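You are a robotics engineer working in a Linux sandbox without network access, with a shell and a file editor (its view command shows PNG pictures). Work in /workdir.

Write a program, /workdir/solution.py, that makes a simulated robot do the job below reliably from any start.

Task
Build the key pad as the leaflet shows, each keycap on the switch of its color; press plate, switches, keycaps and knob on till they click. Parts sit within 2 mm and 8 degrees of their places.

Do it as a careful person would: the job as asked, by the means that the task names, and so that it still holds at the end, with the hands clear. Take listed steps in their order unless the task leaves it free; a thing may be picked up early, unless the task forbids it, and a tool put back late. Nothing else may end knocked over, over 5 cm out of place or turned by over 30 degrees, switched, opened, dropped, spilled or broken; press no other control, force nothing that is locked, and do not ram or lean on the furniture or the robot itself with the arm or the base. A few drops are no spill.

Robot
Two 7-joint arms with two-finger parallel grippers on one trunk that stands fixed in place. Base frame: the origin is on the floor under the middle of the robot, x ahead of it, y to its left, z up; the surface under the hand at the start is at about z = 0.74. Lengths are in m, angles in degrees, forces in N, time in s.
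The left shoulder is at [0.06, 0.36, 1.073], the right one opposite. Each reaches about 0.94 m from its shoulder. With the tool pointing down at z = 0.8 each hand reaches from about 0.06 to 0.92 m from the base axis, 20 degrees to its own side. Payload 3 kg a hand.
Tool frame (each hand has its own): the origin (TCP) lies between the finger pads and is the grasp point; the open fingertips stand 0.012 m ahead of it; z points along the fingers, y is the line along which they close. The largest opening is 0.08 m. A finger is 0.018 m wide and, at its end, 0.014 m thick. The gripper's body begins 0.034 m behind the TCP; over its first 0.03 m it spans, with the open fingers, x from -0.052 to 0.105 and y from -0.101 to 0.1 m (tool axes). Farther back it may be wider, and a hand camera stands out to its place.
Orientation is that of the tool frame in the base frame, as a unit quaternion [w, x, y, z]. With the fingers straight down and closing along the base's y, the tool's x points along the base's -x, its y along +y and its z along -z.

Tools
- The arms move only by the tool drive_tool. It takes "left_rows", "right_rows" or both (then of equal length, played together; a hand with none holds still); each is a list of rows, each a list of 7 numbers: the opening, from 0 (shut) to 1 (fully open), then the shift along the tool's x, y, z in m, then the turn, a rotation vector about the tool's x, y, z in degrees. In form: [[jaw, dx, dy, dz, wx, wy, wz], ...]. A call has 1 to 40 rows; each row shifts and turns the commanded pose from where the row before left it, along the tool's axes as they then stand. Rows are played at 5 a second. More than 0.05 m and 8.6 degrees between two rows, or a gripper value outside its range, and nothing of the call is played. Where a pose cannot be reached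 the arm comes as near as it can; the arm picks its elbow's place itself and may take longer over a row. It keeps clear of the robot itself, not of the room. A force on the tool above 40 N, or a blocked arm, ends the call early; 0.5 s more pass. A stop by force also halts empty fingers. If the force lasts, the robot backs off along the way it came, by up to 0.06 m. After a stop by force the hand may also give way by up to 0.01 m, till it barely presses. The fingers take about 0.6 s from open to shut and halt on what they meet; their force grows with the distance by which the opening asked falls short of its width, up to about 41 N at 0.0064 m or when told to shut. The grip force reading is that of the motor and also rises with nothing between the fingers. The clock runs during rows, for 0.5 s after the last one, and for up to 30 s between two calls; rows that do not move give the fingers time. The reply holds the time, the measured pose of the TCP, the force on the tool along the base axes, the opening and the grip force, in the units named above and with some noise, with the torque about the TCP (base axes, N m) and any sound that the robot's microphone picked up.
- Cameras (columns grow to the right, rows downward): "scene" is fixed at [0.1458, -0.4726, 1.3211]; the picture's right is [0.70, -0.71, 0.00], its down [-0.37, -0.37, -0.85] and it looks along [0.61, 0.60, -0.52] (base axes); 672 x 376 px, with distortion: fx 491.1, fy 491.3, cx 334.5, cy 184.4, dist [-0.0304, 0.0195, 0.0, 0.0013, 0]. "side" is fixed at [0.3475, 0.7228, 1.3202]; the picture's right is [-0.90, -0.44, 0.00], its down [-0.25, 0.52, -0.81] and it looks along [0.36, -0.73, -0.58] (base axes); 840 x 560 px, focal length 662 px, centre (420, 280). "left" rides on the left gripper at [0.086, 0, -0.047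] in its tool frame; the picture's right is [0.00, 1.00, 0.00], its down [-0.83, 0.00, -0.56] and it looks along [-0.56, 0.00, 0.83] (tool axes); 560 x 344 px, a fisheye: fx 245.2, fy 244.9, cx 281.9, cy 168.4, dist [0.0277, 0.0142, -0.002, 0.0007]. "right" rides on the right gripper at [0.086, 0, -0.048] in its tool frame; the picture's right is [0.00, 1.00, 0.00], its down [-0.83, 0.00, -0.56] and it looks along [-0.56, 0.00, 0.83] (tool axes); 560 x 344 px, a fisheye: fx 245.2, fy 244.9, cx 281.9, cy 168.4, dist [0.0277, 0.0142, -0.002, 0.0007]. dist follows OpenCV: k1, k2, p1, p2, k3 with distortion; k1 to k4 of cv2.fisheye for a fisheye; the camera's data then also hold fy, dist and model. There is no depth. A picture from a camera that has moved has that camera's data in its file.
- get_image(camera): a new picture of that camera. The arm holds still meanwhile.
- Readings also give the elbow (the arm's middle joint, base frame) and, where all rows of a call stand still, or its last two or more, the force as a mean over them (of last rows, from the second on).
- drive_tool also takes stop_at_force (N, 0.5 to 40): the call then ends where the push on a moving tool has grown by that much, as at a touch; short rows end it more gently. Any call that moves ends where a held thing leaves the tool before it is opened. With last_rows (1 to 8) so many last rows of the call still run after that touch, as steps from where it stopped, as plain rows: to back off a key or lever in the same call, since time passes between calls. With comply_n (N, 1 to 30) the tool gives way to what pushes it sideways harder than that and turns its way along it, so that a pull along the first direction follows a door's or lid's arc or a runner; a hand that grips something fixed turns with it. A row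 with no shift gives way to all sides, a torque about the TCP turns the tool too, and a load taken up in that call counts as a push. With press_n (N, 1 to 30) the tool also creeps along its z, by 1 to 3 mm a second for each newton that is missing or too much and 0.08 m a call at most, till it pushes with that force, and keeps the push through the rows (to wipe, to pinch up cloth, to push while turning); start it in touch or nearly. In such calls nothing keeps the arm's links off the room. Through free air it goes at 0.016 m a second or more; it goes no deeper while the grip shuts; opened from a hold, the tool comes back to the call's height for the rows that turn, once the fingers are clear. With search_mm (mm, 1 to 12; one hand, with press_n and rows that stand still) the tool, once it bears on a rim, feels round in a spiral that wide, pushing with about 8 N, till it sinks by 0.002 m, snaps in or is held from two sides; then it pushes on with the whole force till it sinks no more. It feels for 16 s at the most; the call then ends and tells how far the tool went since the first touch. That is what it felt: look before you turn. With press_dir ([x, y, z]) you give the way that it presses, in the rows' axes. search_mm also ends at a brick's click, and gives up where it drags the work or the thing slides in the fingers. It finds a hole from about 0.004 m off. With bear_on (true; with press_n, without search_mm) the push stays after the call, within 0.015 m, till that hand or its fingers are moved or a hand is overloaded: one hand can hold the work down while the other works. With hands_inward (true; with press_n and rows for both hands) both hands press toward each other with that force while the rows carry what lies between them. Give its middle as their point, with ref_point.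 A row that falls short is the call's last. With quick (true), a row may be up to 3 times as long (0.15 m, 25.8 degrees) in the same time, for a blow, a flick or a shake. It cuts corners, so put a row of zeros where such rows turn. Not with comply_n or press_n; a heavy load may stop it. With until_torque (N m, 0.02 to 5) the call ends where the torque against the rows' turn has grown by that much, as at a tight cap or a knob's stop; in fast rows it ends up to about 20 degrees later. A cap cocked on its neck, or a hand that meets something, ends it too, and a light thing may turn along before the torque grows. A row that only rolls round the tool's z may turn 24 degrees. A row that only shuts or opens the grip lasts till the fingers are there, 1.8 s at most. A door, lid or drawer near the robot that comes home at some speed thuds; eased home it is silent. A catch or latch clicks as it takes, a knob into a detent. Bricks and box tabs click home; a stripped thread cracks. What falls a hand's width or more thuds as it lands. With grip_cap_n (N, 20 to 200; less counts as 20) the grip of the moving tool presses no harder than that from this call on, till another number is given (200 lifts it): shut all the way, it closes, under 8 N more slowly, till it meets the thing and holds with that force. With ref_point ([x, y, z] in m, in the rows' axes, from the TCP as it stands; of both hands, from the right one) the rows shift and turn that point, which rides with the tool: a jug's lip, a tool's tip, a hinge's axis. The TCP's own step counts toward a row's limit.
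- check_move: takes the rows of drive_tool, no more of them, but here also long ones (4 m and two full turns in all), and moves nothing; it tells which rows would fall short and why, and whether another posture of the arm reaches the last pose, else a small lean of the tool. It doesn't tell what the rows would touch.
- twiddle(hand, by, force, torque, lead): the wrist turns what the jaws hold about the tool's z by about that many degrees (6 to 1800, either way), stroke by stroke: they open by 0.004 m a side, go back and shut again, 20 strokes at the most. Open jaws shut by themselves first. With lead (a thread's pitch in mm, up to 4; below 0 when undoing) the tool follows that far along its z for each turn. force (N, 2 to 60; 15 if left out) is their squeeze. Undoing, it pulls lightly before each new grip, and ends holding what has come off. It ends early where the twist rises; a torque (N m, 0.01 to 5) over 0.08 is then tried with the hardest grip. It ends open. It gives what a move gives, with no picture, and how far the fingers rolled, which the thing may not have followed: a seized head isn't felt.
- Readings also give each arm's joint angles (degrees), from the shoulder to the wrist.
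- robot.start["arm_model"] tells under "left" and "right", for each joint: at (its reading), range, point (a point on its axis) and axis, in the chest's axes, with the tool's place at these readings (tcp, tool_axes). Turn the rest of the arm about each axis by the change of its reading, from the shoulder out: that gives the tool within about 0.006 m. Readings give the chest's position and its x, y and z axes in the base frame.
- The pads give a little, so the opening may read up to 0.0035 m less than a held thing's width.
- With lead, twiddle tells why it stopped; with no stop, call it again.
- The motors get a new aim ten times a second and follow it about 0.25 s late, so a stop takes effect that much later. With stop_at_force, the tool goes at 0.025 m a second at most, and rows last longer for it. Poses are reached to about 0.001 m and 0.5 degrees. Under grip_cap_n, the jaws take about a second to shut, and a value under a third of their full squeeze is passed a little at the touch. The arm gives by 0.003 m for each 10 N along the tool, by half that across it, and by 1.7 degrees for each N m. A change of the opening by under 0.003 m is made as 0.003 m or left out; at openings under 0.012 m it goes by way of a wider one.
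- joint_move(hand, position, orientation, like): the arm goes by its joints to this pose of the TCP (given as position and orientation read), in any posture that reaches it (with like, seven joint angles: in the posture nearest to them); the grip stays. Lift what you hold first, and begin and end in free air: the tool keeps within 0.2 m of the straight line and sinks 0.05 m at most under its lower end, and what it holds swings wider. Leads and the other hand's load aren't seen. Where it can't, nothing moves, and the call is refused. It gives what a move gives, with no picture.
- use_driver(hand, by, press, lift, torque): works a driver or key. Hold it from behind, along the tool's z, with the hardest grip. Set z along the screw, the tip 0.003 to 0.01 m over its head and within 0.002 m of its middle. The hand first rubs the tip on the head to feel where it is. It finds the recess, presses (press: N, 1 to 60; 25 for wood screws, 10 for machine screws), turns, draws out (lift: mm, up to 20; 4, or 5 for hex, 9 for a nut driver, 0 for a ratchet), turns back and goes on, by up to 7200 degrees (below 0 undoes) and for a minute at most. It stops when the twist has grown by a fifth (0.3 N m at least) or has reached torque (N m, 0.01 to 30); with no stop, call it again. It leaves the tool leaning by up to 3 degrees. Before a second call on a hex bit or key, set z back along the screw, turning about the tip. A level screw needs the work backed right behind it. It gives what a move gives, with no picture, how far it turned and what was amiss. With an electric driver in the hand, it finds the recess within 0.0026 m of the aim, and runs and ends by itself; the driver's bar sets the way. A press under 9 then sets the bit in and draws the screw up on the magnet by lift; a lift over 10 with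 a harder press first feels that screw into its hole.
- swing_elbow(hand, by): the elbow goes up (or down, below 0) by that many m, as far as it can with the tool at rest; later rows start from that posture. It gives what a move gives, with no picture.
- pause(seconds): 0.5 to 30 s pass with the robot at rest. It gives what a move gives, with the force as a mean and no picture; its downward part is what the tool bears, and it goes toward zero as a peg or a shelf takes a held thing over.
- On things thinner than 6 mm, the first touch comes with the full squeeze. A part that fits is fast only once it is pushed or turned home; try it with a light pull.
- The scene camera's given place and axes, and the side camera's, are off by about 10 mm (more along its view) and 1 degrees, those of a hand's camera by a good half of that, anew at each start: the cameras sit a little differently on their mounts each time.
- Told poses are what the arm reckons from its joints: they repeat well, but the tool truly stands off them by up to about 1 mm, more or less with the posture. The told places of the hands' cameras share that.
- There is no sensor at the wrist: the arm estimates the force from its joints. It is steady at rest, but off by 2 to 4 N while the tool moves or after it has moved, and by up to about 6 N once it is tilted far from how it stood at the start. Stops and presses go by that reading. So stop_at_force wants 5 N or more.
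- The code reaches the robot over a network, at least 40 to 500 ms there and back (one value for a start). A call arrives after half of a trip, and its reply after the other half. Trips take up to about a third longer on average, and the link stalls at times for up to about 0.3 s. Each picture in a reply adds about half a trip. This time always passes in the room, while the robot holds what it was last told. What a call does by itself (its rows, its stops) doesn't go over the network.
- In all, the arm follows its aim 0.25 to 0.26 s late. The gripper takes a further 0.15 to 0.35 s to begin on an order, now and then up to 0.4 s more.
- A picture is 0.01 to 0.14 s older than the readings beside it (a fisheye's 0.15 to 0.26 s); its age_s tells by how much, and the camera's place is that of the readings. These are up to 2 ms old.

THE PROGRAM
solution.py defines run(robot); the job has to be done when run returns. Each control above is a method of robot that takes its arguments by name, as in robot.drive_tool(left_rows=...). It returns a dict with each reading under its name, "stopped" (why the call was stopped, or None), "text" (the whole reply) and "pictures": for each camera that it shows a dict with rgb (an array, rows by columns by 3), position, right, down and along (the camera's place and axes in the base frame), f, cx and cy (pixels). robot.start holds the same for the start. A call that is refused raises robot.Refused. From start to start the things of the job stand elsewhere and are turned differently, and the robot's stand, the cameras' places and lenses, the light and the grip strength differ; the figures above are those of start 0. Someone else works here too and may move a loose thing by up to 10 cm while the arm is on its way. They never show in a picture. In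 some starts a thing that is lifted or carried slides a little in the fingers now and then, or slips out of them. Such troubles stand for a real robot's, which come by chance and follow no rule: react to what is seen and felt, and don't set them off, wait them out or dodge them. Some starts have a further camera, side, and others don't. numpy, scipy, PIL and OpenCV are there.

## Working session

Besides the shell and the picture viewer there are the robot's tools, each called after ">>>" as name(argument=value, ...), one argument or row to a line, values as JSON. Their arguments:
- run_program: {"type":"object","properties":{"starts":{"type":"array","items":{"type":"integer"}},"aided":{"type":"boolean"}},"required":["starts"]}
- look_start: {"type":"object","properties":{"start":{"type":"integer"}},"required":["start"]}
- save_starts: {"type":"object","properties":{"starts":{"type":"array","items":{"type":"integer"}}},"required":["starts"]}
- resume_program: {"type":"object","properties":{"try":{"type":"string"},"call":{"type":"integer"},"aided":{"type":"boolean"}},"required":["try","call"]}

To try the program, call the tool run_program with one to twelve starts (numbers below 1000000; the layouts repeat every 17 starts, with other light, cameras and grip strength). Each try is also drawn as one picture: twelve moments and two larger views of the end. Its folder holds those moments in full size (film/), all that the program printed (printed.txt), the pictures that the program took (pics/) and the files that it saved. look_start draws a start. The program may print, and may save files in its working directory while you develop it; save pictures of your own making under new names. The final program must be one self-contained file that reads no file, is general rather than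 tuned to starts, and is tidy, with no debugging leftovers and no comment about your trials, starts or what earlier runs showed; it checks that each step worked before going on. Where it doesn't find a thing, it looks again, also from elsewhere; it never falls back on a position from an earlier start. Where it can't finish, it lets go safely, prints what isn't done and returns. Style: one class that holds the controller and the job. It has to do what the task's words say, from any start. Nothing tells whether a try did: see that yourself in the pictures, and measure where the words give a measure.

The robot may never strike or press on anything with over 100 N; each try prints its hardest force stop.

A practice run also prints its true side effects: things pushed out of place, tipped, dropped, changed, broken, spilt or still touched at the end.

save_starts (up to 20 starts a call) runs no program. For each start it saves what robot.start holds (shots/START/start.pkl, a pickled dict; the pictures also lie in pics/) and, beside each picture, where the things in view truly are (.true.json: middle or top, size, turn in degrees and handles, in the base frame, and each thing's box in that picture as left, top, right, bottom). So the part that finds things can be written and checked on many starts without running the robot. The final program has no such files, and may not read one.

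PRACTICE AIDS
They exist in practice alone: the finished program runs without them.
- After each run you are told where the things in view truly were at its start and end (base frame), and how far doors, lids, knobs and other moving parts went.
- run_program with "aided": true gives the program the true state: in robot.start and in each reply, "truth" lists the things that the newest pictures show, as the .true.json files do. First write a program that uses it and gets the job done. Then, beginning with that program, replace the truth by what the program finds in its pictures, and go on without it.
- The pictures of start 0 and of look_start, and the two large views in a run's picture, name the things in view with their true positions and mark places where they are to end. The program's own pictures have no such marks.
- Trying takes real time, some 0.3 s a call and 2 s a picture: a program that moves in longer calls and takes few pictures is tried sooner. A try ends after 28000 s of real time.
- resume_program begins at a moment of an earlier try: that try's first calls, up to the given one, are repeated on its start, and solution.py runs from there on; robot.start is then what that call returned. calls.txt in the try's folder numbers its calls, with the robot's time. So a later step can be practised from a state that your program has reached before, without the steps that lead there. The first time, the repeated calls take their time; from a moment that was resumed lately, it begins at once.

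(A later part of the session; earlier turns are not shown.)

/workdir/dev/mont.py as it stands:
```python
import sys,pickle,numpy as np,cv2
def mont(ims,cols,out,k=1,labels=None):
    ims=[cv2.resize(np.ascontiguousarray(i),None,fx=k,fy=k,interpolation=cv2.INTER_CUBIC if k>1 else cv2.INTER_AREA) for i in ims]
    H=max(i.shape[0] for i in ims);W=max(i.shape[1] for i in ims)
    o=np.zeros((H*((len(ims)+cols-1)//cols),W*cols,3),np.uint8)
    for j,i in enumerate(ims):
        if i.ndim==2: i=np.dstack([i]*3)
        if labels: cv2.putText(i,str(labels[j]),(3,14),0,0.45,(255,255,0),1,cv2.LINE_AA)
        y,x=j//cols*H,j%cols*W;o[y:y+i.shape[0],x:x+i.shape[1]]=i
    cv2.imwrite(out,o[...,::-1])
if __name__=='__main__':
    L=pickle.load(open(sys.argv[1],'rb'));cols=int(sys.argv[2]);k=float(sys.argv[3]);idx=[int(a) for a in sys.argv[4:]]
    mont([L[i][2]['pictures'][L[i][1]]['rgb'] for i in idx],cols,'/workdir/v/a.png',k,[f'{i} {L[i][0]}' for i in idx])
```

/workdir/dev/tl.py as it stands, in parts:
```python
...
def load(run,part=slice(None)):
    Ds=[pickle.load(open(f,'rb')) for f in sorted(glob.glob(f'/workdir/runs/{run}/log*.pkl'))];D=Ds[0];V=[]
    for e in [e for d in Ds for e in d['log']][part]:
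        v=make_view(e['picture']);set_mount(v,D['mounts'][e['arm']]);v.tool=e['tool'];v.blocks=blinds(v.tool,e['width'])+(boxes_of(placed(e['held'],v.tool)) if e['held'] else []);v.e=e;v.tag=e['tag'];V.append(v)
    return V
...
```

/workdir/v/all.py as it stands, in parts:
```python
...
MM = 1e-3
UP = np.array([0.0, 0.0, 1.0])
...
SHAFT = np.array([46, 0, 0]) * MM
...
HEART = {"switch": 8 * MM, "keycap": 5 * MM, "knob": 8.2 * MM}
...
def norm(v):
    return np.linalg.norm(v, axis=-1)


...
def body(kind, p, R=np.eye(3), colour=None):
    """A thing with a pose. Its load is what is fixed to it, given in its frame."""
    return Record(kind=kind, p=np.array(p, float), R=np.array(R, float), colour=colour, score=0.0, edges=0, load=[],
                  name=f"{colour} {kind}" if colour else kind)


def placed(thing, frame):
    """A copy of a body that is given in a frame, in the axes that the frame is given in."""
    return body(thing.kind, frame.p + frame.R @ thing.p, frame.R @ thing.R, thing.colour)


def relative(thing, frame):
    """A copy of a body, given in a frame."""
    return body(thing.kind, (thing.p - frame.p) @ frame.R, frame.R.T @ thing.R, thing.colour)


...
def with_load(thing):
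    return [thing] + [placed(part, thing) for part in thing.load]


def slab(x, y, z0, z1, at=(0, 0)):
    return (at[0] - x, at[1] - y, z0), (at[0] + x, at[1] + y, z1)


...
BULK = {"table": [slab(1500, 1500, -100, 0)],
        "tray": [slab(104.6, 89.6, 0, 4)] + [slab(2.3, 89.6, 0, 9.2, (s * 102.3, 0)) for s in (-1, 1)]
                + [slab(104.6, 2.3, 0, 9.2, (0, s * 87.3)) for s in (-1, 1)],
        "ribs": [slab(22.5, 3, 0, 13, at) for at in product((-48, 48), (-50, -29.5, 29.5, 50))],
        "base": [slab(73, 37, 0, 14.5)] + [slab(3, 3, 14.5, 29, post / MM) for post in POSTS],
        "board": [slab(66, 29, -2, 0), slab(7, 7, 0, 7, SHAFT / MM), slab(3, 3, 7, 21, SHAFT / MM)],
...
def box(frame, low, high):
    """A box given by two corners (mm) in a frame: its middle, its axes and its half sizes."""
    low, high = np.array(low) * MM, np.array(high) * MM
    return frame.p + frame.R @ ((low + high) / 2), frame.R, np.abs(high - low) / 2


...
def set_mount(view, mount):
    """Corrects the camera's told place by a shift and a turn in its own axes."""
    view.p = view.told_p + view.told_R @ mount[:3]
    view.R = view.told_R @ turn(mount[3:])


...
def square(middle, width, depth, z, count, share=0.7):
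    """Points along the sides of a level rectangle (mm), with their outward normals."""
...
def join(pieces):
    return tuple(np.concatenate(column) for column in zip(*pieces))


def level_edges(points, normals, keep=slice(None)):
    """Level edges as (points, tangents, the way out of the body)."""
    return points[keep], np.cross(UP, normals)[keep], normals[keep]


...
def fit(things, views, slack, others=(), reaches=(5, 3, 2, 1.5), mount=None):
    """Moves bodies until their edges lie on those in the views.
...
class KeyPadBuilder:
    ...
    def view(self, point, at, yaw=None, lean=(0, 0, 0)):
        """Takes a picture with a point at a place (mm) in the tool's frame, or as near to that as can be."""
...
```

```bash
cd /workdir
sed -n 1,330p src/a_geom.py
```

```text
"""Builds the key pad: circuit board, plate, six switches, six keycaps and the knob.

Lengths are in metres; angles are in degrees unless they are parts of a rotation vector.
A body's frame has z up and its origin in the middle of its underside; for the board and
the plate it lies in the top face, with x toward the knob.
"""
from collections import Counter
from copy import copy
from itertools import product
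from types import SimpleNamespace as Record

import cv2
import numpy as np
from scipy.signal import fftconvolve
from scipy.spatial.transform import Rotation

MM = 1e-3
UP = np.array([0.0, 0.0, 1.0])
TOOL_DOWN = np.diag([-1.0, 1.0, -1.0])

# The kit.
KEYS = np.array([[x, y, 0] for y in (15, -15) for x in (-39, -13, 13)]) * MM
SHAFT = np.array([46, 0, 0]) * MM
POSTS = np.array([[x, y, 0] for x in (-59, 59) for y in (-22, 22)]) * MM
# Stacked tapers: (width at the foot, width at the top, z of the foot, z of the top), in mm.
TAPERS = {"switch": [(15.6, 15.6, 5.0, 6.0), (14.8, 12.4, 6.0, 11.0)],
          "keycap": [(18.0, 18.0, 0.0, 5.0), (18.0, 14.5, 5.0, 9.9)]}
# The switch's black housing and its white stem, likewise.
HOUSING, STEM = (12.6, 13.8, 0.0, 5.0), (4.4, 4.4, 11.0, 15.0)
HEART = {"switch": 8 * MM, "keycap": 5 * MM, "knob": 8.2 * MM}
# The colours: lowest hue, highest hue, least saturation.
HUES = {"red": (-25, 11, 0.22), "orange": (11, 35, 0.31), "yellow": (35, 75, 0.31), "green": (85, 165, 0.28),
        "blue": (200, 248, 0.18), "purple": (248, 330, 0.14)}
# In mm: the base's length, width, height and fillet; the width and height of the brass on its posts,
# bare and with the board on; the knob's top radius, height and side radius; a tray's size.
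BASE_SHAPE = (146.0, 73.9, 14.5, 5.7)
FLANGE, COLLAR = (11.3, 17.8), (8.0, 20.0)
KNOB_SHAPE = (10.3, 16.0, 10.4)
TRAY_SHAPE = (209.2, 179.2, 9.2)
TABLE = 0.74
LEAFLET_LEAN = np.radians(30)

# Where to look for things: the middle of the table, the span round it and the step.
ROOM = (np.array([0.68, 0, TABLE]), (0.36, 0.6), 3 * MM)
LEVELS = {"leaflet": 0, "base": 0, "board": 15 * MM, "plate": 19 * MM}

# For each kind of part, in mm: its width between the fingers; the z of its widest place; how far
# beyond that the fingertips may go when it is to be fitted; the z of its seat over the base's
# underside; how high over the seat it is clear of it; and how high over it it has found its way in.
FITS = {kind: Record(width=width * MM, waist=waist * MM, depths=np.array(depths) * MM, seat=seat * MM,
                     clear=clear * MM, caught=caught * MM)
        for kind, width, waist, depths, seat, clear, caught in (
            ("board", 58, -1, (3.6, 2.6, 1.6, -0.7), 20, 15, 1.7),
            ("plate", 58, -1.5, (4.5, 3.5, 2.5, -0.5), 25, 11, 3.2),
            ("switch", 15.6, 5.5, (-1.3,), 20, 7.5, 2.4),
            ("keycap", 18, 3.5, (1.4,), 31.6, 7, 2.6),
            ("knob", 20.8, 8, (2.0, 0.0, -3.0), 29, 14.5, 10.2))}

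# The robot: fingertips beyond the TCP, widest opening, longest span from shoulder to wrist.
TIP = 12.3 * MM
OPENING = 0.08
PINCH = 16 * MM
SQUEEZE = 4.5 * MM
STRETCH = 0.702
LEANS = (-28, 46)
ROLL = 15
PARK = np.array([0.56, 0.52, 1.08])
# The most steps that are spent on one part.
PATIENCE = 30


# ---------------------------------------------------------------------------- geometry

def rot(axis, degrees):
    return Rotation.from_euler(axis, degrees, degrees=True).as_matrix()


def turn(vector):
    return Rotation.from_rotvec(vector).as_matrix()


def turn_of(matrix):
    return Rotation.from_matrix(matrix).as_rotvec()


def yaw_of(matrix):
    return heading(matrix[:, 0])


def heading(way):
    return np.degrees(np.arctan2(way[1], way[0]))


def tilt_of(matrix):
    return np.degrees(np.arccos(np.clip(matrix[2, 2], -1, 1)))


def wrap(degrees, period=360):
    return (degrees + period / 2) % period - period / 2


def norm(v):
    return np.linalg.norm(v, axis=-1)


def unit(v):
    return v / (norm(v)[..., None] + 1e-12)


def body(kind, p, R=np.eye(3), colour=None):
    """A thing with a pose. Its load is what is fixed to it, given in its frame."""
    return Record(kind=kind, p=np.array(p, float), R=np.array(R, float), colour=colour, score=0.0, edges=0, load=[],
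                  name=f"{colour} {kind}" if colour else kind)


def placed(thing, frame):
    """A copy of a body that is given in a frame, in the axes that the frame is given in."""
    return body(thing.kind, frame.p + frame.R @ thing.p, frame.R @ thing.R, thing.colour)


def relative(thing, frame):
    """A copy of a body, given in a frame."""
    return body(thing.kind, (thing.p - frame.p) @ frame.R, frame.R.T @ thing.R, thing.colour)


def raised(pose, height):
    return body(pose.kind, pose.p + height * UP, pose.R, pose.colour)


def with_load(thing):
    return [thing] + [placed(part, thing) for part in thing.load]


def slab(x, y, z0, z1, at=(0, 0)):
    return (at[0] - x, at[1] - y, z0), (at[0] + x, at[1] + y, z1)


# The boxes (mm) that a body fills.
BULK = {"table": [slab(1500, 1500, -100, 0)],
        "tray": [slab(104.6, 89.6, 0, 4)] + [slab(2.3, 89.6, 0, 9.2, (s * 102.3, 0)) for s in (-1, 1)]
                + [slab(104.6, 2.3, 0, 9.2, (0, s * 87.3)) for s in (-1, 1)],
        "ribs": [slab(22.5, 3, 0, 13, at) for at in product((-48, 48), (-50, -29.5, 29.5, 50))],
        "base": [slab(73, 37, 0, 14.5)] + [slab(3, 3, 14.5, 29, post / MM) for post in POSTS],
        "board": [slab(66, 29, -2, 0), slab(7, 7, 0, 7, SHAFT / MM), slab(3, 3, 7, 21, SHAFT / MM)],
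        "plate": [slab(66, 29, -3, 0)],
        "switch": [slab(7.8, 7.8, 0, 11), slab(2.2, 2.2, 11, 15)],
        "keycap": [slab(9, 9, 0, 9.9)],
        "knob": [slab(10.2, 10.2, 0, 16.5)]}


def box(frame, low, high):
    """A box given by two corners (mm) in a frame: its middle, its axes and its half sizes."""
    low, high = np.array(low) * MM, np.array(high) * MM
    return frame.p + frame.R @ ((low + high) / 2), frame.R, np.abs(high - low) / 2


def boxes_of(*things):
    boxes = []
    for thing in things:
        if thing.kind == "leaflet":
            sheet = body("sheet", thing.p, thing.R @ turn([-LEAFLET_LEAN, 0, 0]))
            boxes += [box(sheet, (-215, -4, 0), (215, 10, 300)), box(sheet, (-215, 0, 0), (215, 110, 200))]
        else:
            boxes += [box(thing, *corners) for corners in BULK[thing.kind]]
    return boxes


def stack(boxes):
    return tuple(np.array(column) for column in zip(*boxes))


def hidden(eye, points, boxes):
    """Which points the boxes hide from the eye; a box that is only grazed hides nothing."""
    if not boxes:
        return np.zeros(len(points), bool)
    middles, R, half = stack(boxes)
    half, R = half[..., None] - 0.5 * MM, R.transpose(0, 2, 1)
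    start, way = R @ (eye - middles)[..., None], R @ (points - eye).T + 1e-12
    a, b = (-half - start) / way, (half - start) / way
    enter, leave = np.minimum(a, b).max(1), np.maximum(a, b).min(1)
    return ((enter < leave) & (enter < 1 - MM / norm(points - eye)) & (leave > 0)).any(0)


def blinds(tool, opening):
    """The boxes of the gripper that stand in its camera's view."""
    g = opening / 2 / MM
    return [box(tool, *slab(33, 102, -100, -33))] + [
        box(tool, (-w, s * (g + a), z0), (w, s * (g + b), z1)) for s in (-1, 1)
        for w, a, b, z0, z1 in ((10.5, 0, 15.5, -8.5, 13.5), (12.5, 5.5, 32, -40, -6))]


# ---------------------------------------------------------------------------- cameras

def make_view(picture):
    """A picture with its camera; 'light' is the picture in linear brightness."""
    u, _, vt = np.linalg.svd(np.array([picture["right"], picture["down"], picture["along"]], float).T)
    rgb = np.asarray(picture["rgb"], np.float32) / 255
    view = Record(told_p=np.array(picture["position"], float), told_R=u @ vt, rgb=rgb,
                  f=np.array([picture["f"], picture.get("fy", picture["f"])]),
                  c=np.array([picture["cx"], picture["cy"]]),
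                  k=np.array(picture.get("dist", np.zeros(5)), float),
                  fisheye=picture.get("model") == "fisheye",
                  light=cv2.GaussianBlur(rgb ** 2.2, (0, 0), 0.6), blocks=[], features={})
    set_mount(view, np.zeros(6))
    return view


def set_mount(view, mount):
    """Corrects the camera's told place by a shift and a turn in its own axes."""
    view.p = view.told_p + view.told_R @ mount[:3]
    view.R = view.told_R @ turn(mount[3:])


def project(view, points):
    q = (np.asarray(points) - view.p) @ view.R
    k = view.k
    if view.fisheye:
        r = np.hypot(q[..., 0], q[..., 1]) + 1e-12
        t = np.arctan2(r, q[..., 2])
        s = t * t
        flat = q[..., :2] * (t * (1 + s * (k[0] + s * (k[1] + s * (k[2] + s * k[3])))) / r)[..., None]
    else:
        depth = np.maximum(q[..., 2], 1e-3)
        x, y = np.clip(q[..., 0] / depth, -2, 2), np.clip(q[..., 1] / depth, -2, 2)
        s = x * x + y * y
        g = np.maximum(1 + s * (k[0] + s * (k[1] + s * k[4])), 0.8)
        flat = np.stack([x * g + 2 * k[2] * x * y + k[3] * (s + 2 * x * x),
                         y * g + k[2] * (s + 2 * y * y) + 2 * k[3] * x * y], -1)
    return flat * view.f + view.c


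def in_picture(view, uv, margin=4):
    rows, cols = view.rgb.shape[:2]
    ok = (uv[..., 0] > margin) & (uv[..., 0] < cols - margin) & (uv[..., 1] > margin) & (uv[..., 1] < rows - margin)
    if view.fisheye:
        ok &= norm((uv - view.c) / view.f) < 1.12 - margin / view.f[0]
    return ok


def sample(image, uv):
    """The image's values at an array of pixel positions, rows by columns by 2."""
    return cv2.remap(image, uv.astype(np.float32), None, cv2.INTER_CUBIC, borderMode=cv2.BORDER_REPLICATE)


# ---------------------------------------------------------------------------- fitting edges

def square(middle, width, depth, z, count, share=0.7):
    """Points along the sides of a level rectangle (mm), with their outward normals."""
    points, normals = [], []
    for n, a, b in (((1, 0), width, depth), ((-1, 0), width, depth), ((0, 1), depth, width), ((0, -1), depth, width)):
        along = np.linspace(-share, share, count)[:, None] * b / 2 * np.array([-n[1], n[0], 0])
        points.append(middle + (along + np.array([n[0] * a / 2, n[1] * a / 2, z])) * MM)
        normals.append(np.tile([n[0], n[1], 0.0], (count, 1)))
    return np.vstack(points), np.vstack(normals)


def ring(middle, radius, z, count):
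    a = np.arange(count) * 2 * np.pi / count
    normals = np.c_[np.cos(a), np.sin(a), 0 * a]
    return middle + (radius * normals + z * UP) * MM, normals


def join(pieces):
    return tuple(np.concatenate(column) for column in zip(*pieces))


def level_edges(points, normals, keep=slice(None)):
    """Level edges as (points, tangents, the way out of the body)."""
    return points[keep], np.cross(UP, normals)[keep], normals[keep]


def taper_corners(foot, top, z0, z1):
    signs = np.array([[1, -1], [1, 1], [-1, 1], [-1, -1]]) / 2
    return np.r_[np.c_[signs * foot, [z0] * 4], np.c_[signs * top, [z1] * 4]] * MM


def taper_outline(eye, corners, count=7):
    """The edges of a square taper that lie on its outline as seen from the eye."""
    low, high = corners[:4], corners[4:]
    sides = unit(np.cross(np.roll(low, -1, 0) - low, high - low))
    edges = []
    for i in range(4):
        j = (i + 1) % 4
        edges += [(low[i], low[j], sides[i], -UP), (high[i], high[j], sides[i], UP),
                  (low[j], high[j], sides[i], sides[j])]
    pieces = [(np.zeros((0, 3)),) * 3]
    for a, b, n1, n2 in edges:
        if (n1 @ (eye - a) > 0) != (n2 @ (eye - a) > 0) and norm(b - a) > 2.5 * MM:
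            steps = np.linspace(0.15, 0.85, count) if norm(b - a) > 9 * MM else np.linspace(0.3, 0.7, 3)
            points = a + steps[:, None] * (b - a)
            pieces.append((points, np.tile(unit(b - a), (len(steps), 1)), np.tile(n1 + n2, (len(steps), 1))))
    return join(pieces)


def edges_of(thing, view):
    """The edges of a body that a view shows well, by cue: {cue: (points, tangents, ways out)}."""
    eye = (view.p - thing.p) @ thing.R

    def away(points, normals):
        return ((eye - points) * normals).sum(1) < 0

    if thing.kind == "plate":
        filled = [part.p for part in thing.load if part.kind != "board"]
        holes = [square(middle, size, size, 0, 4, 0.6) for middle, size in zip([*KEYS, SHAFT], [14.3] * 6 + [14.7])
                 if all(norm((middle - p)[:2]) > 5 * MM for p in filled)]
        points, normals = join([square(0 * UP, 132, 58, 0, 20, 0.9)] + [(p, -n) for p, n in holes])
        return {"any": level_edges(points, normals, away(points, normals))}
    if thing.kind == "board":
        middles = KEYS * [0.996, 0.994, 0] - [0.15 * MM, 0, 0]
        return {"line": level_edges(*join([square(k, 11.93, 11.93, 0.4, 4, 0.6) for k in middles]))}
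    if thing.kind == "base":
        length, width, height, fillet = BASE_SHAPE
        brass, level = COLLAR if thing.load else FLANGE
        points, normals = square(0 * UP, length - 2 * fillet, width - 2 * fillet, height - fillet, 24, 0.85)
        beyond = away(points, normals)
        graze = np.cross(np.cross(UP, normals), points - eye)
        points = points + unit(graze) * np.sign((graze * normals).sum(1))[:, None] * fillet * MM
        rings, out = join([ring(post, brass / 2, level, 20) for post in POSTS])
        behind = (unit((rings - eye) * [1, 1, 0]) * out).sum(1) > 0.6
        return {"dark": level_edges(points, normals, beyond),
                "brass": level_edges(rings, out, ~behind)}
    if thing.kind == "tray":
        points, normals = square(0 * UP, *TRAY_SHAPE, 24, 0.88)
        return {"grey": level_edges(points, normals, away(points, normals))}
    if thing.kind == "leaflet":
        points, normals = square(np.array([0, 148.5, 0]) * MM, 420, 297, 0, 40, 0.96)
        sheet = turn([np.pi / 2 - LEAFLET_LEAN, 0, 0]).T
        return {"grey": tuple(column @ sheet for column in level_edges(points, normals, points[:, 1] < 0.1))}
    if thing.kind == "knob":
        radius, height, side = KNOB_SHAPE
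```

```bash
cd /workdir; sed -n 330,471p src/a_geom.py; cat src/f_look.py
```

```text
        radius, height, side = KNOB_SHAPE
        pieces, reach = [], np.hypot(*eye[:2])
        for z, faces in ((0.5, eye[2] < 0), (height, eye[2] > height * MM)):
            rim = level_edges(*ring(0 * UP, radius, z, 40))
            behind = away(rim[0], rim[2])
            # The near half of a rim shows only where the knob lies on its side.
            keep = behind if faces else ~behind & (tilt_of(thing.R) % 135 > 45)
            pieces.append(tuple(column[keep] for column in rim))
        if reach > 2 * side * MM:
            for sign in (-1, 1):
                a = np.arctan2(eye[1], eye[0]) + sign * np.arccos(side * MM / reach)
                out = np.tile([np.cos(a), np.sin(a), 0], (6, 1))
                pieces.append(((out * side + np.outer(np.linspace(4, 14, 6), UP)) * MM, np.tile(UP, (6, 1)), out))
        return {"any": join(pieces)}
    tapers = [taper_corners(*taper) for taper in TAPERS[thing.kind]]
    hulls = [cv2.convexHull(project(view, corners @ thing.R.T + thing.p).astype(np.float32)) for corners in tapers]
    pieces, frame = [], body("frame", 0 * UP)
    for corners, other in zip(tapers, hulls[::-1]):
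        edges = taper_outline(eye, corners)
        uv = project(view, edges[0] @ thing.R.T + thing.p)
        keep = np.array([cv2.pointPolygonTest(other, (float(u), float(v)), True) < 0.1 for u, v in uv], bool)
        if thing.kind == "switch":
            keep &= ~hidden(eye, edges[0], [box(frame, *slab(3.7, 3.7, 10, 16.5)), box(frame, *slab(7.6, 7.6, -1, 5))])
        pieces.append(tuple(column[keep] for column in edges))
    return {"colour": join(pieces)}


def painted(view, colour):
    """The saturation of those pixels that have the hue of a colour."""
    if colour not in view.features:
        hue, vivid, value = cv2.split(cv2.cvtColor(cv2.GaussianBlur(view.rgb, (0, 0), 0.7), cv2.COLOR_RGB2HSV))
        low, high, _ = HUES[colour]
        view.features[colour] = ((hue - low) % 360 < high - low) * np.maximum(vivid - 0.012 / (value + 1e-3), 0)
    return view.features[colour]


def inner_colour(thing, view):
    """The colour that a switch or keycap has in a view, as a unit vector."""
    z = TAPERS[thing.kind][-1][3]
    points = np.vstack([ring(0 * UP, 5, z, 12)[0], ring(0 * UP, 6, z - 4, 12)[0]])
    uv = project(view, points @ thing.R.T + thing.p)[None]
    weights = np.maximum(sample(painted(view, thing.colour), uv)[0], 0.01) ** 2
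    return unit(weights @ unit(np.maximum(sample(view.light, uv)[0], 1e-5)))


def find_edges(view, uv, normals, cue, reach, colour=None):
    """Searches along each normal for the edge; gives its offset (px) and how clear it is (0 to 1)."""
    steps = np.arange(-reach - 2.5, reach + 2.51, 0.25)
    across = np.c_[-normals[:, 1], normals[:, 0]][:, None]
    line = uv[:, None] + steps[None, :, None] * normals[:, None]
    light = np.maximum(sum(sample(view.light, line + o * across) for o in (-0.9, 0, 0.9)) / 3, 0)
    if cue == "colour" and reach <= 2:
        value = np.einsum("nsc,nc->ns", light, unit(light[:, 2:9].mean(1) - light[:, -9:-2].mean(1)))
    elif cue in ("colour", "brass"):
        light = np.sqrt(light)
        colour = unit(np.sqrt([1.0, 0.45, 0.06] if cue == "brass" else colour))
        outside = unit(light[:, -5:].mean(1) + 0.05)
        apart = colour - outside * (outside @ colour)[:, None]
        value = np.einsum("nsc,nc->ns", light, apart / np.maximum(norm(apart), 0.15)[:, None])
    elif cue == "grey":
        value = light[..., 0] - light[..., 1] * (light[:, -5:, 0].sum(1) / (light[:, -5:, 1].sum(1) + 1e-6))[:, None]
        if reach > 2:
            value *= light[..., 1].mean(1, keepdims=True) / (light[..., 1] + 0.01)
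    else:
        value = light.mean(2)
    if cue == "line":
        strength = value[:, 10:-10] - (value[:, :-20] + value[:, 20:]) / 2
    else:
        strength = (value[:, :-8] - value[:, 8:])[:, 6:-6]
        strength = {"dark": -strength, "any": np.abs(strength)}.get(cue, strength)
    offsets, rows = steps[10:-10], np.arange(len(uv))
    best = np.clip((strength * (1 - 0.4 * (offsets / reach) ** 2)).argmax(1), 1, len(offsets) - 2)
    for _ in range(3):
        best = np.clip(best + (strength[rows, best + 1] > strength[rows, best]).astype(int)
                       - (strength[rows, best - 1] > strength[rows, best]), 1, len(offsets) - 2)
    a, b, c = (strength[rows, best + d] for d in (-1, 0, 1))
    shift = np.clip(0.5 * (a - c) / np.minimum(a - 2 * b + c, -1e-9), -1, 1)
    level = light.mean(2)[rows, best + 10]
    clear = np.clip(b / ({"any": 0.12, "grey": 0.1, "colour": 0.2, "brass": 0.2}.get(cue, 0.3) * level + 0.003) - 0.15, 0, 1)
    return offsets[best] + 0.25 * shift, clear * (b >= np.maximum(a, c))


def observe(thing, view, reach, others=()):
    """Matches the edges of a body and of what lies on it in a view: (points of the body, normals, pixels, weights)."""
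    pieces = [(np.zeros((0, 3)), np.zeros((0, 2)), np.zeros((0, 2)), np.zeros(0))]
    parts = with_load(thing)
    for part in [thing] + [part for part in parts[1:] if part.kind in TAPERS or thing.kind == "base"]:
        blocks = view.blocks + boxes_of(*(other for other in [*parts, *others] if other is not part))
        for cue, (points, tangents, ways) in edges_of(part, view).items():
            world = points @ part.R.T + part.p
            uv = project(view, world)
            keep = in_picture(view, uv) & ~hidden(view.p, world, blocks)
            if not keep.any():
                continue
            world, uv = world[keep], uv[keep]
            tangents = project(view, world + tangents[keep] @ part.R.T * 1e-4) - uv
            normals = unit(np.c_[tangents[:, 1], -tangents[:, 0]])
            normals *= np.sign(((project(view, world + ways[keep] @ part.R.T * 1e-4) - uv) * normals).sum(1))[:, None]
            colour = inner_colour(part, view) if cue == "colour" else None
            offsets, clear = find_edges(view, uv, normals, cue, reach, colour)
            pieces.append(((world - thing.p) @ thing.R, normals, uv + offsets[:, None] * normals, clear))
    return join(pieces)


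def fit(things, views, slack, others=(), reaches=(5, 3, 2, 1.5), mount=None):
    """Moves bodies until their edges lie on those in the views.

    slack says how far the first poses may be off: x, y, z in mm, then degrees about these
    axes. The others may hide edges. A mount that is given is refined along with the poses.
    Each body gets a score: the share of its visible edges that were found where they belong.
    """
    own = np.r_[np.array(slack[:3]) * MM, np.radians(slack[3:])]
    sigma = np.r_[np.tile(own, len(things)), np.r_[[8 * MM] * 3, [0.015] * 3] * (mount is not None)] + 1e-7
    total = np.r_[np.zeros(6 * len(things)), np.zeros(6) if mount is None else mount]
    for reach in reaches:
        matches = [(i, view, observe(thing, view, reach, others)) for i, thing in enumerate(things) for view in views]
        for _ in range(4):
            hessian, slope = np.diag(sigma ** -2), total / sigma ** 2
            found, seen = np.zeros(len(things)), np.zeros(len(things))
            for i, view, (points, normals, pixels, clear) in matches:
                arms = points @ things[i].R.T
                world = arms + things[i].p
                uv, *near = project(view, world + 1e-5 * np.eye(4, 3, -1)[:, None])
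                error = ((uv - pixels) * normals).sum(1)
                pull = ((near - uv) * normals).sum(2).T * 1e5
                rows = np.zeros((len(error), len(total)))
                rows[:, 6 * i:6 * i + 6] = np.c_[pull, np.cross(arms, pull)]
                rows[:, -6:] = -np.c_[pull @ view.told_R, np.cross(world - view.p, pull) @ view.R]
                weight = clear / (1 + (error / (0.3 * reach)) ** 2) / (0.35 * reach) ** 2
                hessian += rows.T @ (rows * weight[:, None])
                slope += rows.T @ (weight * error)
                found[i] += ((np.abs(error) < 0.8) & (clear > 0.2)).sum()
                seen[i] += len(error)
            step = -sigma * np.linalg.solve(hessian * np.outer(sigma, sigma), slope * sigma)
            total += step
            for i, (thing, change) in enumerate(zip(things, step[:-6].reshape(-1, 6))):
                thing.p, thing.R = thing.p + change[:3], turn(change[3:]) @ thing.R
                thing.score, thing.edges = found[i] / max(seen[i], 8), int(found[i])
            if mount is not None:
                mount[:] = total[-6:]
                for view in views:
                    set_mount(view, mount)

    # ------------------------------------------------------------------------ looking

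    def hand_view(self, picture):
        view, tool = make_view(picture), self.tool()
        set_mount(view, self.arm.mount)
        view.tool, view.blocks = tool, blinds(tool, self.width()) + self.held_boxes(tool)
        self.arm.view = view
        return view

    def look(self):
        return self.hand_view(self.call("get_image", camera=self.arm.name)["pictures"][self.arm.name])

    def would_see(self, pose, points):
        """The share of the points that the hand's camera would show from a pose."""
        view = Record(**vars(self.arm.view))
        camera = placed(relative(body("camera", view.p, view.R), view.tool), pose)
        view.p, view.R = camera.p, camera.R
        blocks = blinds(pose, self.width()) + self.held_boxes(pose)
        return np.mean(in_picture(view, project(view, points), 12) & ~hidden(view.p, points, blocks))

    def view(self, point, at, yaw=None, lean=(0, 0, 0)):
        """Takes a picture with a point at a place (mm) in the tool's frame, or as near to that as can be."""
        yaw = yaw_and_lean(self.tool().R)[0] if yaw is None else yaw
        obstacles, inward = self.obstacles(), unit((self.arm.shoulder - point) * [1, 1, 0])
        points = ring(point, 12, 0, 6)[0]
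        changes = product((0, 15, -15, 30, -30, 60, -60, 90, -90, 135, -135, 180), (0, 10, 20, 40, 70), (0, 15, 30, 50, 80, 120))
        for swing, up, back in sorted(changes, key=lambda change: abs(change[0]) + change[1] * 1.5 + change[2] * 1.2):
            R = pointing(yaw + swing) @ turn(np.radians(lean))
            pose = body("tool", point - R @ np.array(at) * MM + (up * UP + back * inward) * MM, R)
            if self.is_free(pose, obstacles) and self.would_see(pose, points) == 1:
                self.travel(pose)
                return self.look()
        raise RuntimeError("there is no place to look from")

    def others(self, *but):
        """The things that can hide part of another."""
        return [part for name, thing in self.things.items() if name not in but and name != "table"
                for part in with_load(thing) if part.kind not in HEART or part.score or part is not thing]

    def survey(self):
        """Finds the leaflet, the trays and the large parts in the first pictures."""
        pictures = self.robot.start["pictures"]
        views = [make_view(pictures[name]) for name in ("scene", "side") if name in pictures]
        for self.arm in self.arms:
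            views.append(self.hand_view(pictures[self.arm.name]))
        for kind, level in LEVELS.items():
            self.things[kind] = max((search(kind, view, ROOM[0] + level * UP, *ROOM[1:])[0]
                                     for view in (views if kind == "leaflet" else views[-2:])), key=lambda m: m.score)
        self.builder, self.helper = sorted(self.arms, key=lambda arm: norm(arm.shoulder - self.things["base"].p))
        for arm in self.arms:
            tray = max(search("tray", arm.view, *ROOM, count=2), key=lambda tray: tray.p[1] * arm.side)
            self.things[arm.name + " tray"] = tray
        self.arm = self.helper
        self.use(self.builder)

    def match(self, name, view, span):
        """The pose of a large thing that lies within a span of where it was, or None."""
        old, table = self.things[name], self.things["table"].p[2]
        levels = [0] if old.kind not in FITS else [FITS[name].seat] if name == self.pad else np.array([4, 16, 28, 40]) * MM
        thing = max((search(old.kind, view, [*old.p[:2], table + level], (span, span), 2 * MM)[0] for level in levels),
                    key=lambda m: m.score)
        if old.kind == "base" and thing.R[:, 0] @ old.R[:, 0] < 0:
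            thing.R = thing.R @ rot("z", 180)
        thing.load, likeness = old.load, thing.score
        lean = 6 if old.kind in ("board", "plate") else 1
        fit([thing], [view], (8, 8, 8, lean, lean, 4), self.others(name), (12, 8, 5, 3, 2))
        return thing if likeness > 0.5 and thing.score > 0.5 else None

    def track(self, name, views, slack=(3, 3, 2, 1, 1, 2)):
        """Refines the pose of a large thing; tells whether the views bear it out."""
        thing = copy(self.things[name])
        fit([thing], views, slack, self.others(name), (8, 5, 3, 2, 1.5))
        if thing.score < 0.62 or thing.edges < 20:
            return False
        self.things[name] = thing
        return True

    def sight(self, name, at, yaw):
        """Gets a large thing into view. If it isn't where it was, it is looked for from higher up."""
        for height in (180, 300, 0):
            view = self.view(self.things[name].p, at, yaw)
            thing = self.match(name, view, 0.11)
            if thing and norm(thing.p - self.things[name].p) > 30 * MM:
                self.things[name] = thing
                view = self.view(thing.p, at, yaw)
                thing = self.match(name, view, 0.03)
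            if thing:
                self.things[name] = thing
                return view
            if height:
                view = self.view(self.things[name].p, (20, at[1], height), yaw + height / 4)
                self.things[name] = self.match(name, view, height * MM) or self.things[name]
        raise RuntimeError(f"the {name} is not to be seen")

    def locate(self, name, yaw):
        """Measures the pose of a large thing from two sides."""
        views = [self.sight(name, (10, 35, 85), yaw)]
        views.append(self.view(self.things[name].p, (10, -35, 85), yaw))
        if not self.track(name, views, (3, 3, 3, 3, 3, 2)):
            raise RuntimeError(f"the views of the {name} don't agree")
        return views

    def calibrate(self, name):
        """Finds how the hand's camera sits on its mount, from views all round the plate or a tray."""
        arm, height = self.arm, 75 if name == "plate" else 115
        arm.mount[:], yaw = 0, heading(self.things[name].p - arm.shoulder)
        views = [self.sight(name, (25, 0, height) if name == "plate" else (-10, 0, 160), yaw)]
        rough = self.things[name]
        for swing, aside, lean in ((20, 0, (0, 0, 0)), (75, 70, (0, 0, 0)), (75, -70, (0, 0, 0)), (110, 0, (18, 0, 0)),
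                                   (180, -60, (0, 0, 0)), (180, 60, (0, 0, 0)), (140, 0, (-18, -15, 0))):
            views.append(self.view(rough.p, (25, aside, height), yaw - arm.side * swing, lean))
        for swing in (0, 90):
            thing, arm.mount[:] = body(rough.kind, rough.p, rough.R @ rot("z", swing)), 0
            for count in range(1, len(views) + 1):
                set_mount(views[count - 1], arm.mount)
                fit([thing], views[:count], (8, 8, 8, 3, 3, 4), self.others(name), (16, 12, 8, 5, 3, 2, 1.5), arm.mount)
            if thing.score > 0.85:
                self.things[name] = thing
                return views
        raise RuntimeError(f"the views of the {name} don't agree")

    def read_leaflet(self):
        """Learns from the leaflet which colour goes where."""
        for height, aside in ((110, 0), (150, 30), (90, -30)):
            old = self.things["leaflet"]
            panel = old.p + old.R @ on_leaflet(np.zeros((1, 3)))[0]
            view = self.view(panel, (-20, aside, height), yaw_of(old.R) + 90)
            leaflet = search("leaflet", view, old.p, (0.11, 0.11), 2 * MM)[0]
            self.colours = colours_on(leaflet, view)
            if leaflet.score > 0.75 and self.colours:
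                self.things["leaflet"] = leaflet
                self.track("leaflet", [view], (5, 5, 0.5, 0.1, 0.1, 3))
                return
        raise RuntimeError("the leaflet could not be read")

    def seeds(self, views, middle, span, large):
        """Places round a point where a small part may be, by colour (None for the knob)."""
        seeds, cell = {colour: [] for colour in [*HUES, None]}, 1.3 * MM
        for level in (10, 18, 26, 34, 44):
            centre = np.array([*middle[:2], self.things["table"].p[2] + level * MM])
            if level > 18 and all(norm(thing.p - centre) > span + 0.08 for thing in large if thing.kind in FITS or
                                  thing.kind == "base"):
                break
            layouts = [(view, *lay_out(view, centre, span, cell, large)) for view in views]
            for colour in seeds:
                # A switch that lies on its head shows little of its colour.
                least = 0.1 if self.todo[0] == f"{colour} switch" else 0.3
                if colour or level > 10:
                    seeds[colour] += [(strength, centre + [*where * cell, 0 if colour else -8 * MM])
                                      for where, strength in spots(colour, layouts, cell, least)]
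        return {colour: [seed for _, seed in sorted(found, key=lambda spot: -spot[0])[:8]]
                for colour, found in seeds.items()}

    def is_likely(self, part, fixed):
        """Whether a small part fits its views well enough and lies on something, not in it."""
        knob, lying = part.kind == "knob", tilt_of(part.R) % 135 > 45
        if part.score < 0.5 or part.cover < 0.3 + 0.1 * knob or part.worth < 1.05 + 0.1 * knob or knob and lying and self.todo[0] != "knob":
            return False
        walls = stack(boxes_of(self.things["table"], *(other for other in fixed if other.kind != "board" or lying)))
        return (clearance(boxes_of(raised(part, 5 * MM)), walls) > -3 * MM
                and clearance(boxes_of(part), self.obstacles(part.name)) < 6 * MM)

    def follow_tray(self, name, views, span):
        """Keeps up with a tray, which may have been moved."""
        old, slack = self.things[name], (4, 4, 0.5, 0.1, 0.1, 2)
        if not self.track(name, views, slack):
            self.things[name] = self.match(name, views[-1], min(span, 0.11)) or old
            if not self.track(name, views, slack):
                self.things[name] = old

    def scan(self, views, middle, span):
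        """Notes the loose small parts that some views show round a point; gives their names."""
        for arm in self.arms:
            if norm(self.things[arm.name + " tray"].p - middle) < span + 0.15:
                self.follow_tray(arm.name + " tray", views, span)
        loose = [thing for thing in self.things.values() if thing.kind in HEART]
        fixed, found = self.others(*(thing.name for thing in loose)), []
        # A keycap may hide its own switch.
        shown = [part for part in fixed if part.kind != "switch" or self.todo[0] != f"{part.colour} keycap"]
        for colour, seeds in self.seeds(views, middle, span, shown).items():
            for seed in [heart(old) for old in loose if old.colour == colour and norm(old.p - middle) < span] + seeds:
                sure = [part for part in shown if part.kind in HEART] + [part for part in found if part.worth > 1.4]
                if any(in_line(part, seed, views) for part in sure if colour in (None, part.colour)):
                    continue
                part = identify(colour, seed, views, shown + [other for other in found if other.colour != colour])
                if part and part.name not in [other.name for other in fixed] and self.is_likely(part, shown):
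                    rivals = [other.name for other in found if other.name == part.name or other.colour == colour
                              and (in_line(other, heart(part), views) or in_line(part, heart(other), views))]
                    if all(other.worth < part.worth for other in found if other.name in rivals):
                        found = [other for other in found if other.name not in rivals] + [part]
        for old in loose:
            if any(norm(heart(old) - heart(part)) < 12 * MM for part in found):
                del self.things[old.name]
        for part in found:
            flat = body(part.kind, part.p, rot("z", yaw_of(part.R)), part.colour)
            fit([flat], views, (1, 1, 1, 0, 0, 3), shown + [other for other in found if other is not part], (3, 2, 1.5))
            self.things[part.name] = flat if tilt_of(part.R) < 20 and flat.score > part.score - 0.12 else part
        return [part.name for part in found]

    def inspect(self, name, yaw):
        """Looks closely at where a part is thought to be; gives the views if it is there."""
        point = heart(self.things[name])
        views = [self.view(point, at, yaw) for at in ((50, 45, 50), (25, -40, 50))]
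        if name not in self.scan(views, point, 55 * MM):
            return None
        return views if norm(heart(self.things[name]) - point) < 15 * MM else self.inspect(name, yaw)

    def hunt(self, name):
        """Looks for a small part: first round where it was, then all over the table."""
        start = self.things.get(name, self.things[self.helper.name + " tray"]).p * [1, 1, 0] + TABLE * UP
        places = [np.array([x, y, TABLE]) for x in (0.45, 0.64, 0.83) for y in np.arange(-0.5, 0.51, 0.2)]
        for place in [start] + sorted(places, key=lambda place: norm(place - start)):
            self.engage(min(self.arms, key=lambda arm: norm(arm.shoulder - place) - 0.08 * (arm is self.arm)))
            yaw = heading(place - self.arm.shoulder) + self.chance.uniform(-15, 15)
            try:
                views = [self.view(place, (-15, aside, 130), yaw + swing)
                         for aside, swing in ((50, 0), (-50, 0), (0, -90 * self.arm.side))]
            except RuntimeError:
                continue
            if name in self.scan(views, place, 0.17) and self.inspect(name, yaw):
                return
        self.spent[name] += PATIENCE / 4
        raise RuntimeError(f"the {name} is not to be found")

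    def engage(self, arm):
        """Lets an arm work; before its first task the helper gets to know its camera and the small parts."""
        self.use(arm)
        if arm.level is None:
            name = arm.name + " tray"
            views = self.calibrate(name)
            arm.level = self.things["table"].p[2] = self.things[name].p[2]
            self.scan(views, self.things[name].p, 0.2)
```

```bash
cd /workdir/dev; cat tl.py | head -60; cat > t_boff.py <<'E'
import sys
from tl import *
import tl
G=tl.__dict__
old=edges_of
def eo(thing,view):
    if thing.kind=='shaft':
        eye=(view.p-thing.p)@thing.R;pieces=[];reach=np.hypot(*eye[:2])
        for sign in(-1,1):
            a=np.arctan2(eye[1],eye[0])+sign*np.arccos(3*MM/reach);out=np.tile([np.cos(a),np.sin(a),0],(8,1))
            pieces.append(((out*3+np.outer(np.linspace(10,19,8),UP))*MM,np.tile(UP,(8,1)),out))
        p,n=square(0*UP,14,14,7,6,.7);pieces.append(level_edges(p,n,((eye-p)*n).sum(1)<0))
        return {'any':join(pieces)}
    return old(thing,view)
fit.__globals__['edges_of']=eo;BULK['shaft']=[slab(2,2,7,21)]
for run in sys.argv[1:]:
    V=load(run);out=[]
    for k,v in enumerate(V):
        e=v.e
        if e['pad']!='plate' or v.tag not in('line_up','locate') or e['arm']!=e['builder']: continue
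        pad=copy(e['things']['plate'])
        if norm(v.p-pad.p)>.2: continue
        set_mount(v,e['mount'])
        fit([pad],[v],(3,3,2,.3,.3,2),(),(8,5,3,2,1.5))
        if pad.score<.7: continue
        b=placed(body('board',[0,0,-.005]),pad);oth=[p for p in with_load(pad) if p.kind in HEART]
        wall=Record(**vars(v));
        walls=[box(pad,*slab(66,3.5,-3,0,(0,y))) for y in(-25.5,25.5)]+[box(pad,*slab(66,8,-3,0))]+[box(pad,*slab(6,29,-3,0,(x,0))) for x in(-52,-26,0,26)]
        wall.blocks=v.blocks+walls
        fit([b],[wall],(2,2,0,0,0,0),oth,(3,2,1.5))
        sh=placed(body('shaft',SHAFT+[0,0,-.005]),pad);fit([sh],[v],(2,2,0,0,0,0),oth,(3,2,1.5))
        o=relative(b,pad).p*1e3;o2=(relative(sh,pad).p-SHAFT)*1e3
        print(run,k,e['call'],e['todo'][0][:14].ljust(14),'sq',o[:2].round(2),b.edges,' shaft',o2[:2].round(2),sh.edges,'eye',((v.p-pad.p)@pad.R*1e3).round())
E
python3 t_boff.py 061_start13 049_start16 2>&1 | cut -c7-
```

```text
"""dev helpers: load the sources, draw overlays"""
import sys,pickle,glob,json,time
sys.path.insert(0,'/workdir/dev')
from mont import mont
open('/workdir/v/all.py','w').write(''.join(open(_f).read() for _f in sorted(glob.glob('/workdir/src/[a-y]_*.py'))));exec(compile(''.join(open(_f).read() for _f in sorted(glob.glob('/workdir/src/[a-y]_*.py'))),'/workdir/v/all.py','exec'))
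np.set_printoptions(suppress=True,linewidth=170,precision=3)
def logview(e,mount=None):
    tag,h,r=e[:3];v=make_view(r['pictures'][h])
    if mount is not None:set_mount(v,mount)
    if h+'_position' in r:
        q=r[h+'_orientation'];v.tool=body('tool',r[h+'_position'],Rotation.from_quat([q[1],q[2],q[3],q[0]]).as_matrix())
        v.blocks=blinds(v.tool,r[h+'_gripper_width'])
    return v
def overlay(v,things,k=4,size=None,reach=1.5,gamma=.7):
    things=things if isinstance(things,list) else [things]
    im=cv2.resize((255*v.rgb**gamma).astype(np.uint8),None,fx=k,fy=k,interpolation=cv2.INTER_CUBIC)
    for t in things:
        P,n,q,w=observe(t,v,reach);uv=project(v,P@t.R.T+t.p)
        for a,b,c,m in zip(uv,q,w,n):
            good=abs((a-b)@m)<.8 and c>.2
            cv2.circle(im,tuple(np.round((a+.5)*k-.5).astype(int).tolist()),1,(0,255,255) if good else (255,0,255),-1)
    if size:
        u=(project(v,things[0].p+things[0].R@UP*.007)*k).astype(int);s=int(size*k//2)
        im=np.pad(im,((s,s),(s,s),(0,0)));u=np.clip(u,0,[im.shape[1]-2*s,im.shape[0]-2*s]);im=im[u[1]:u[1]+2*s,u[0]:u[0]+2*s]
    return np.ascontiguousarray(im)
def tbody(t):
    n=t['name'];p=np.array(t['centre'],float);R=rot('z',t['yaw'])
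    if n=='switch plate': p[2]=t['foot_top_z'][1];return body('plate',p,R)
    if n=='pad circuit board': p[2]-=.0098;return body('board',p,R)
    p[2]=t['foot_top_z'][0]
    if n=='pad base': return body('base',p,R)
    if n=='volume knob': return body('knob',p,R)
    return body(n.split()[1],p,R,n.split()[0])
M3=np.array([-4.899e-3,-1.869e-3,5.58e-3,*np.radians([-0.304,0.303,-0.637])])
def rect(v,c,size,cell,z,g=.7):
    n=(np.array(size)/cell).astype(int);X,Y=np.meshgrid(c[0]+(np.arange(n[0])-n[0]/2)*cell,c[1]-(np.arange(n[1])-n[1]/2)*cell)
    uv=project(v,np.dstack([X,Y,X*0+z]));return (255*np.clip(sample(v.rgb,uv),0,1)**g*in_picture(v,uv)[...,None]).astype(np.uint8)
def truths(files):
    T={}
    for f in files:
        for t in json.load(open(f))['things']: T[t['name']]=t
    return T
def start(i):
    s=pickle.load(open(f'/workdir/shots/{i}/start.pkl','rb'));V={}
    for c,p in s['pictures'].items():
        V[c]=logview(('',c,s)) if c in('left','right') else make_view(p)
    return s,V,truths(glob.glob(f'/workdir/shots/{i}/pics/*.true.json'))
def load(run,part=slice(None)):
    Ds=[pickle.load(open(f,'rb')) for f in sorted(glob.glob(f'/workdir/runs/{run}/log*.pkl'))];D=Ds[0];V=[]
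    for e in [e for d in Ds for e in d['log']][part]:
        v=make_view(e['picture']);set_mount(v,D['mounts'][e['arm']]);v.tool=e['tool'];v.blocks=blinds(v.tool,e['width'])+(boxes_of(placed(e['held'],v.tool)) if e['held'] else []);v.e=e;v.tag=e['tag'];V.append(v)
    return V
def u8(v): return (v.rgb*255).astype(np.uint8)
RGB=dict(red=(255,0,0),yellow=(200,180,0),blue=(0,80,255),green=(0,150,0),orange=(255,130,0),purple=(150,0,200),k=(0,0,0),gray=(130,130,130),cyan=(0,220,220))
class Plot:
    def __init__(s,n=380,lim=1):
        s.n=n;s.lim=lim;s.im=np.full((n,n,3),235,np.uint8)
        for r in(.25,.5,.75,1):cv2.circle(s.im,(n//2,n//2),int(r*n/2/lim),(200,200,200))
        for a in range(0,360,30):cv2.line(s.im,(n//2,n//2),(int(n/2*(1+np.cos(np.radians(a)))),int(n/2*(1+np.sin(np.radians(a))))),(200,200,200))
    def scatter(s,x,y,c,**k):
art13 36 166 red switch     sq [-0.44  0.4 ] 23  shaft [-2.78  0.1 ] 9 eye [-122.   17.   90.]
art13 55 273 yellow switch  sq [-0.34  0.42] 40  shaft [0.05 0.49] 2 eye [-98.  18.  90.]
art13 66 353 blue switch    sq [-0.3  0.4] 43  shaft [ 0.   -0.16] 4 eye [-70.  18.  90.]
art13 70 387 green switch   sq [-0.43  0.42] 16  shaft [-0. -0.] 0 eye [-122.  -11.   91.]
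art13 76 420 orange switch  sq [1.92 0.44] 10  shaft [ 0. -0.] 0 eye [-98. -13.  90.]
art13 87 511 purple switch  sq [-0.    0.47] 3  shaft [0.   0.21] 3 eye [-71. -11.  90.]
art13 91 546 red keycap     sq [0. 0.] 0  shaft [-0.26 -1.03] 5 eye [-117.   18.   98.]
art13 99 603 yellow keycap  sq [0. 0.] 0  shaft [ 0. -0.] 0 eye [-96.  18.  96.]
art13 103 638 blue keycap    sq [0. 0.] 0  shaft [-1.1   0.47] 15 eye [-70.  19.  98.]
art13 114 726 green keycap   sq [0. 0.] 0  shaft [-0.06 -1.85] 20 eye [-41. -98.  97.]
art13 118 758 purple keycap  sq [-0. -0.] 0  shaft [ 0.42 -1.63] 14 eye [ 10. -98.  97.]
art13 129 833 orange keycap  sq [-0.  0.] 0  shaft [ 0. -0.] 0 eye [-94. -26.  96.]
art13 135 883 knob           sq [0. 0.] 0  shaft [-0.86  0.19] 15 eye [-37. -11.  98.]
art16 33 131 red switch     sq [0.68 0.38] 65  shaft [ 0.46 -0.14] 14 eye [44. 12. 93.]
art16 42 205 yellow switch  sq [0.67 0.47] 46  shaft [-0.02  0.02] 27 eye [70. 13. 93.]
art16 46 239 blue switch    sq [-1.37  0.74] 10  shaft [ 0.5 -0.1] 22 eye [98. 12. 94.]
art16 50 268 green switch   sq [0.95 0.44] 19  shaft [-0.48 -0.16] 20 eye [ 44. -18.  95.]
art16 54 298 orange switch  sq [-0.02  0.44] 13  shaft [ 0.22 -0.14] 17 eye [ 70. -18.  94.]
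art16 75 404 purple switch  sq [ 0. -0.] 0  shaft [ 0.77 -0.14] 14 eye [ 97. -19.  94.]
art16 79 440 red keycap     sq [-0.  0.] 0  shaft [-0.41  0.  ] 20 eye [45. 12. 99.]
art16 88 512 yellow keycap  sq [-0.  0.] 0  shaft [ 0.35 -0.1 ] 18 eye [ 70.  12. 100.]
art16 92 551 blue keycap    sq [-0.  0.] 0  shaft [0.81 0.09] 18 eye [ 97.  11. 100.]
art16 100 618 green keycap   sq [-0. -0.] 0  shaft [-0.61 -0.32] 14 eye [ 44. -28.  98.]
art16 108 678 orange keycap  sq [-0. -0.] 0  shaft [ 0.19 -0.18] 15 eye [ 71. -27.  98.]
art16 117 751 purple keycap  sq [0. 0.] 0  shaft [0.79 0.88] 18 eye [ 96. -27.  97.]
art16 123 794 knob           sq [ 0. -0.] 0  shaft [1.52 0.35] 26 eye [128.  -2. 102.]
```

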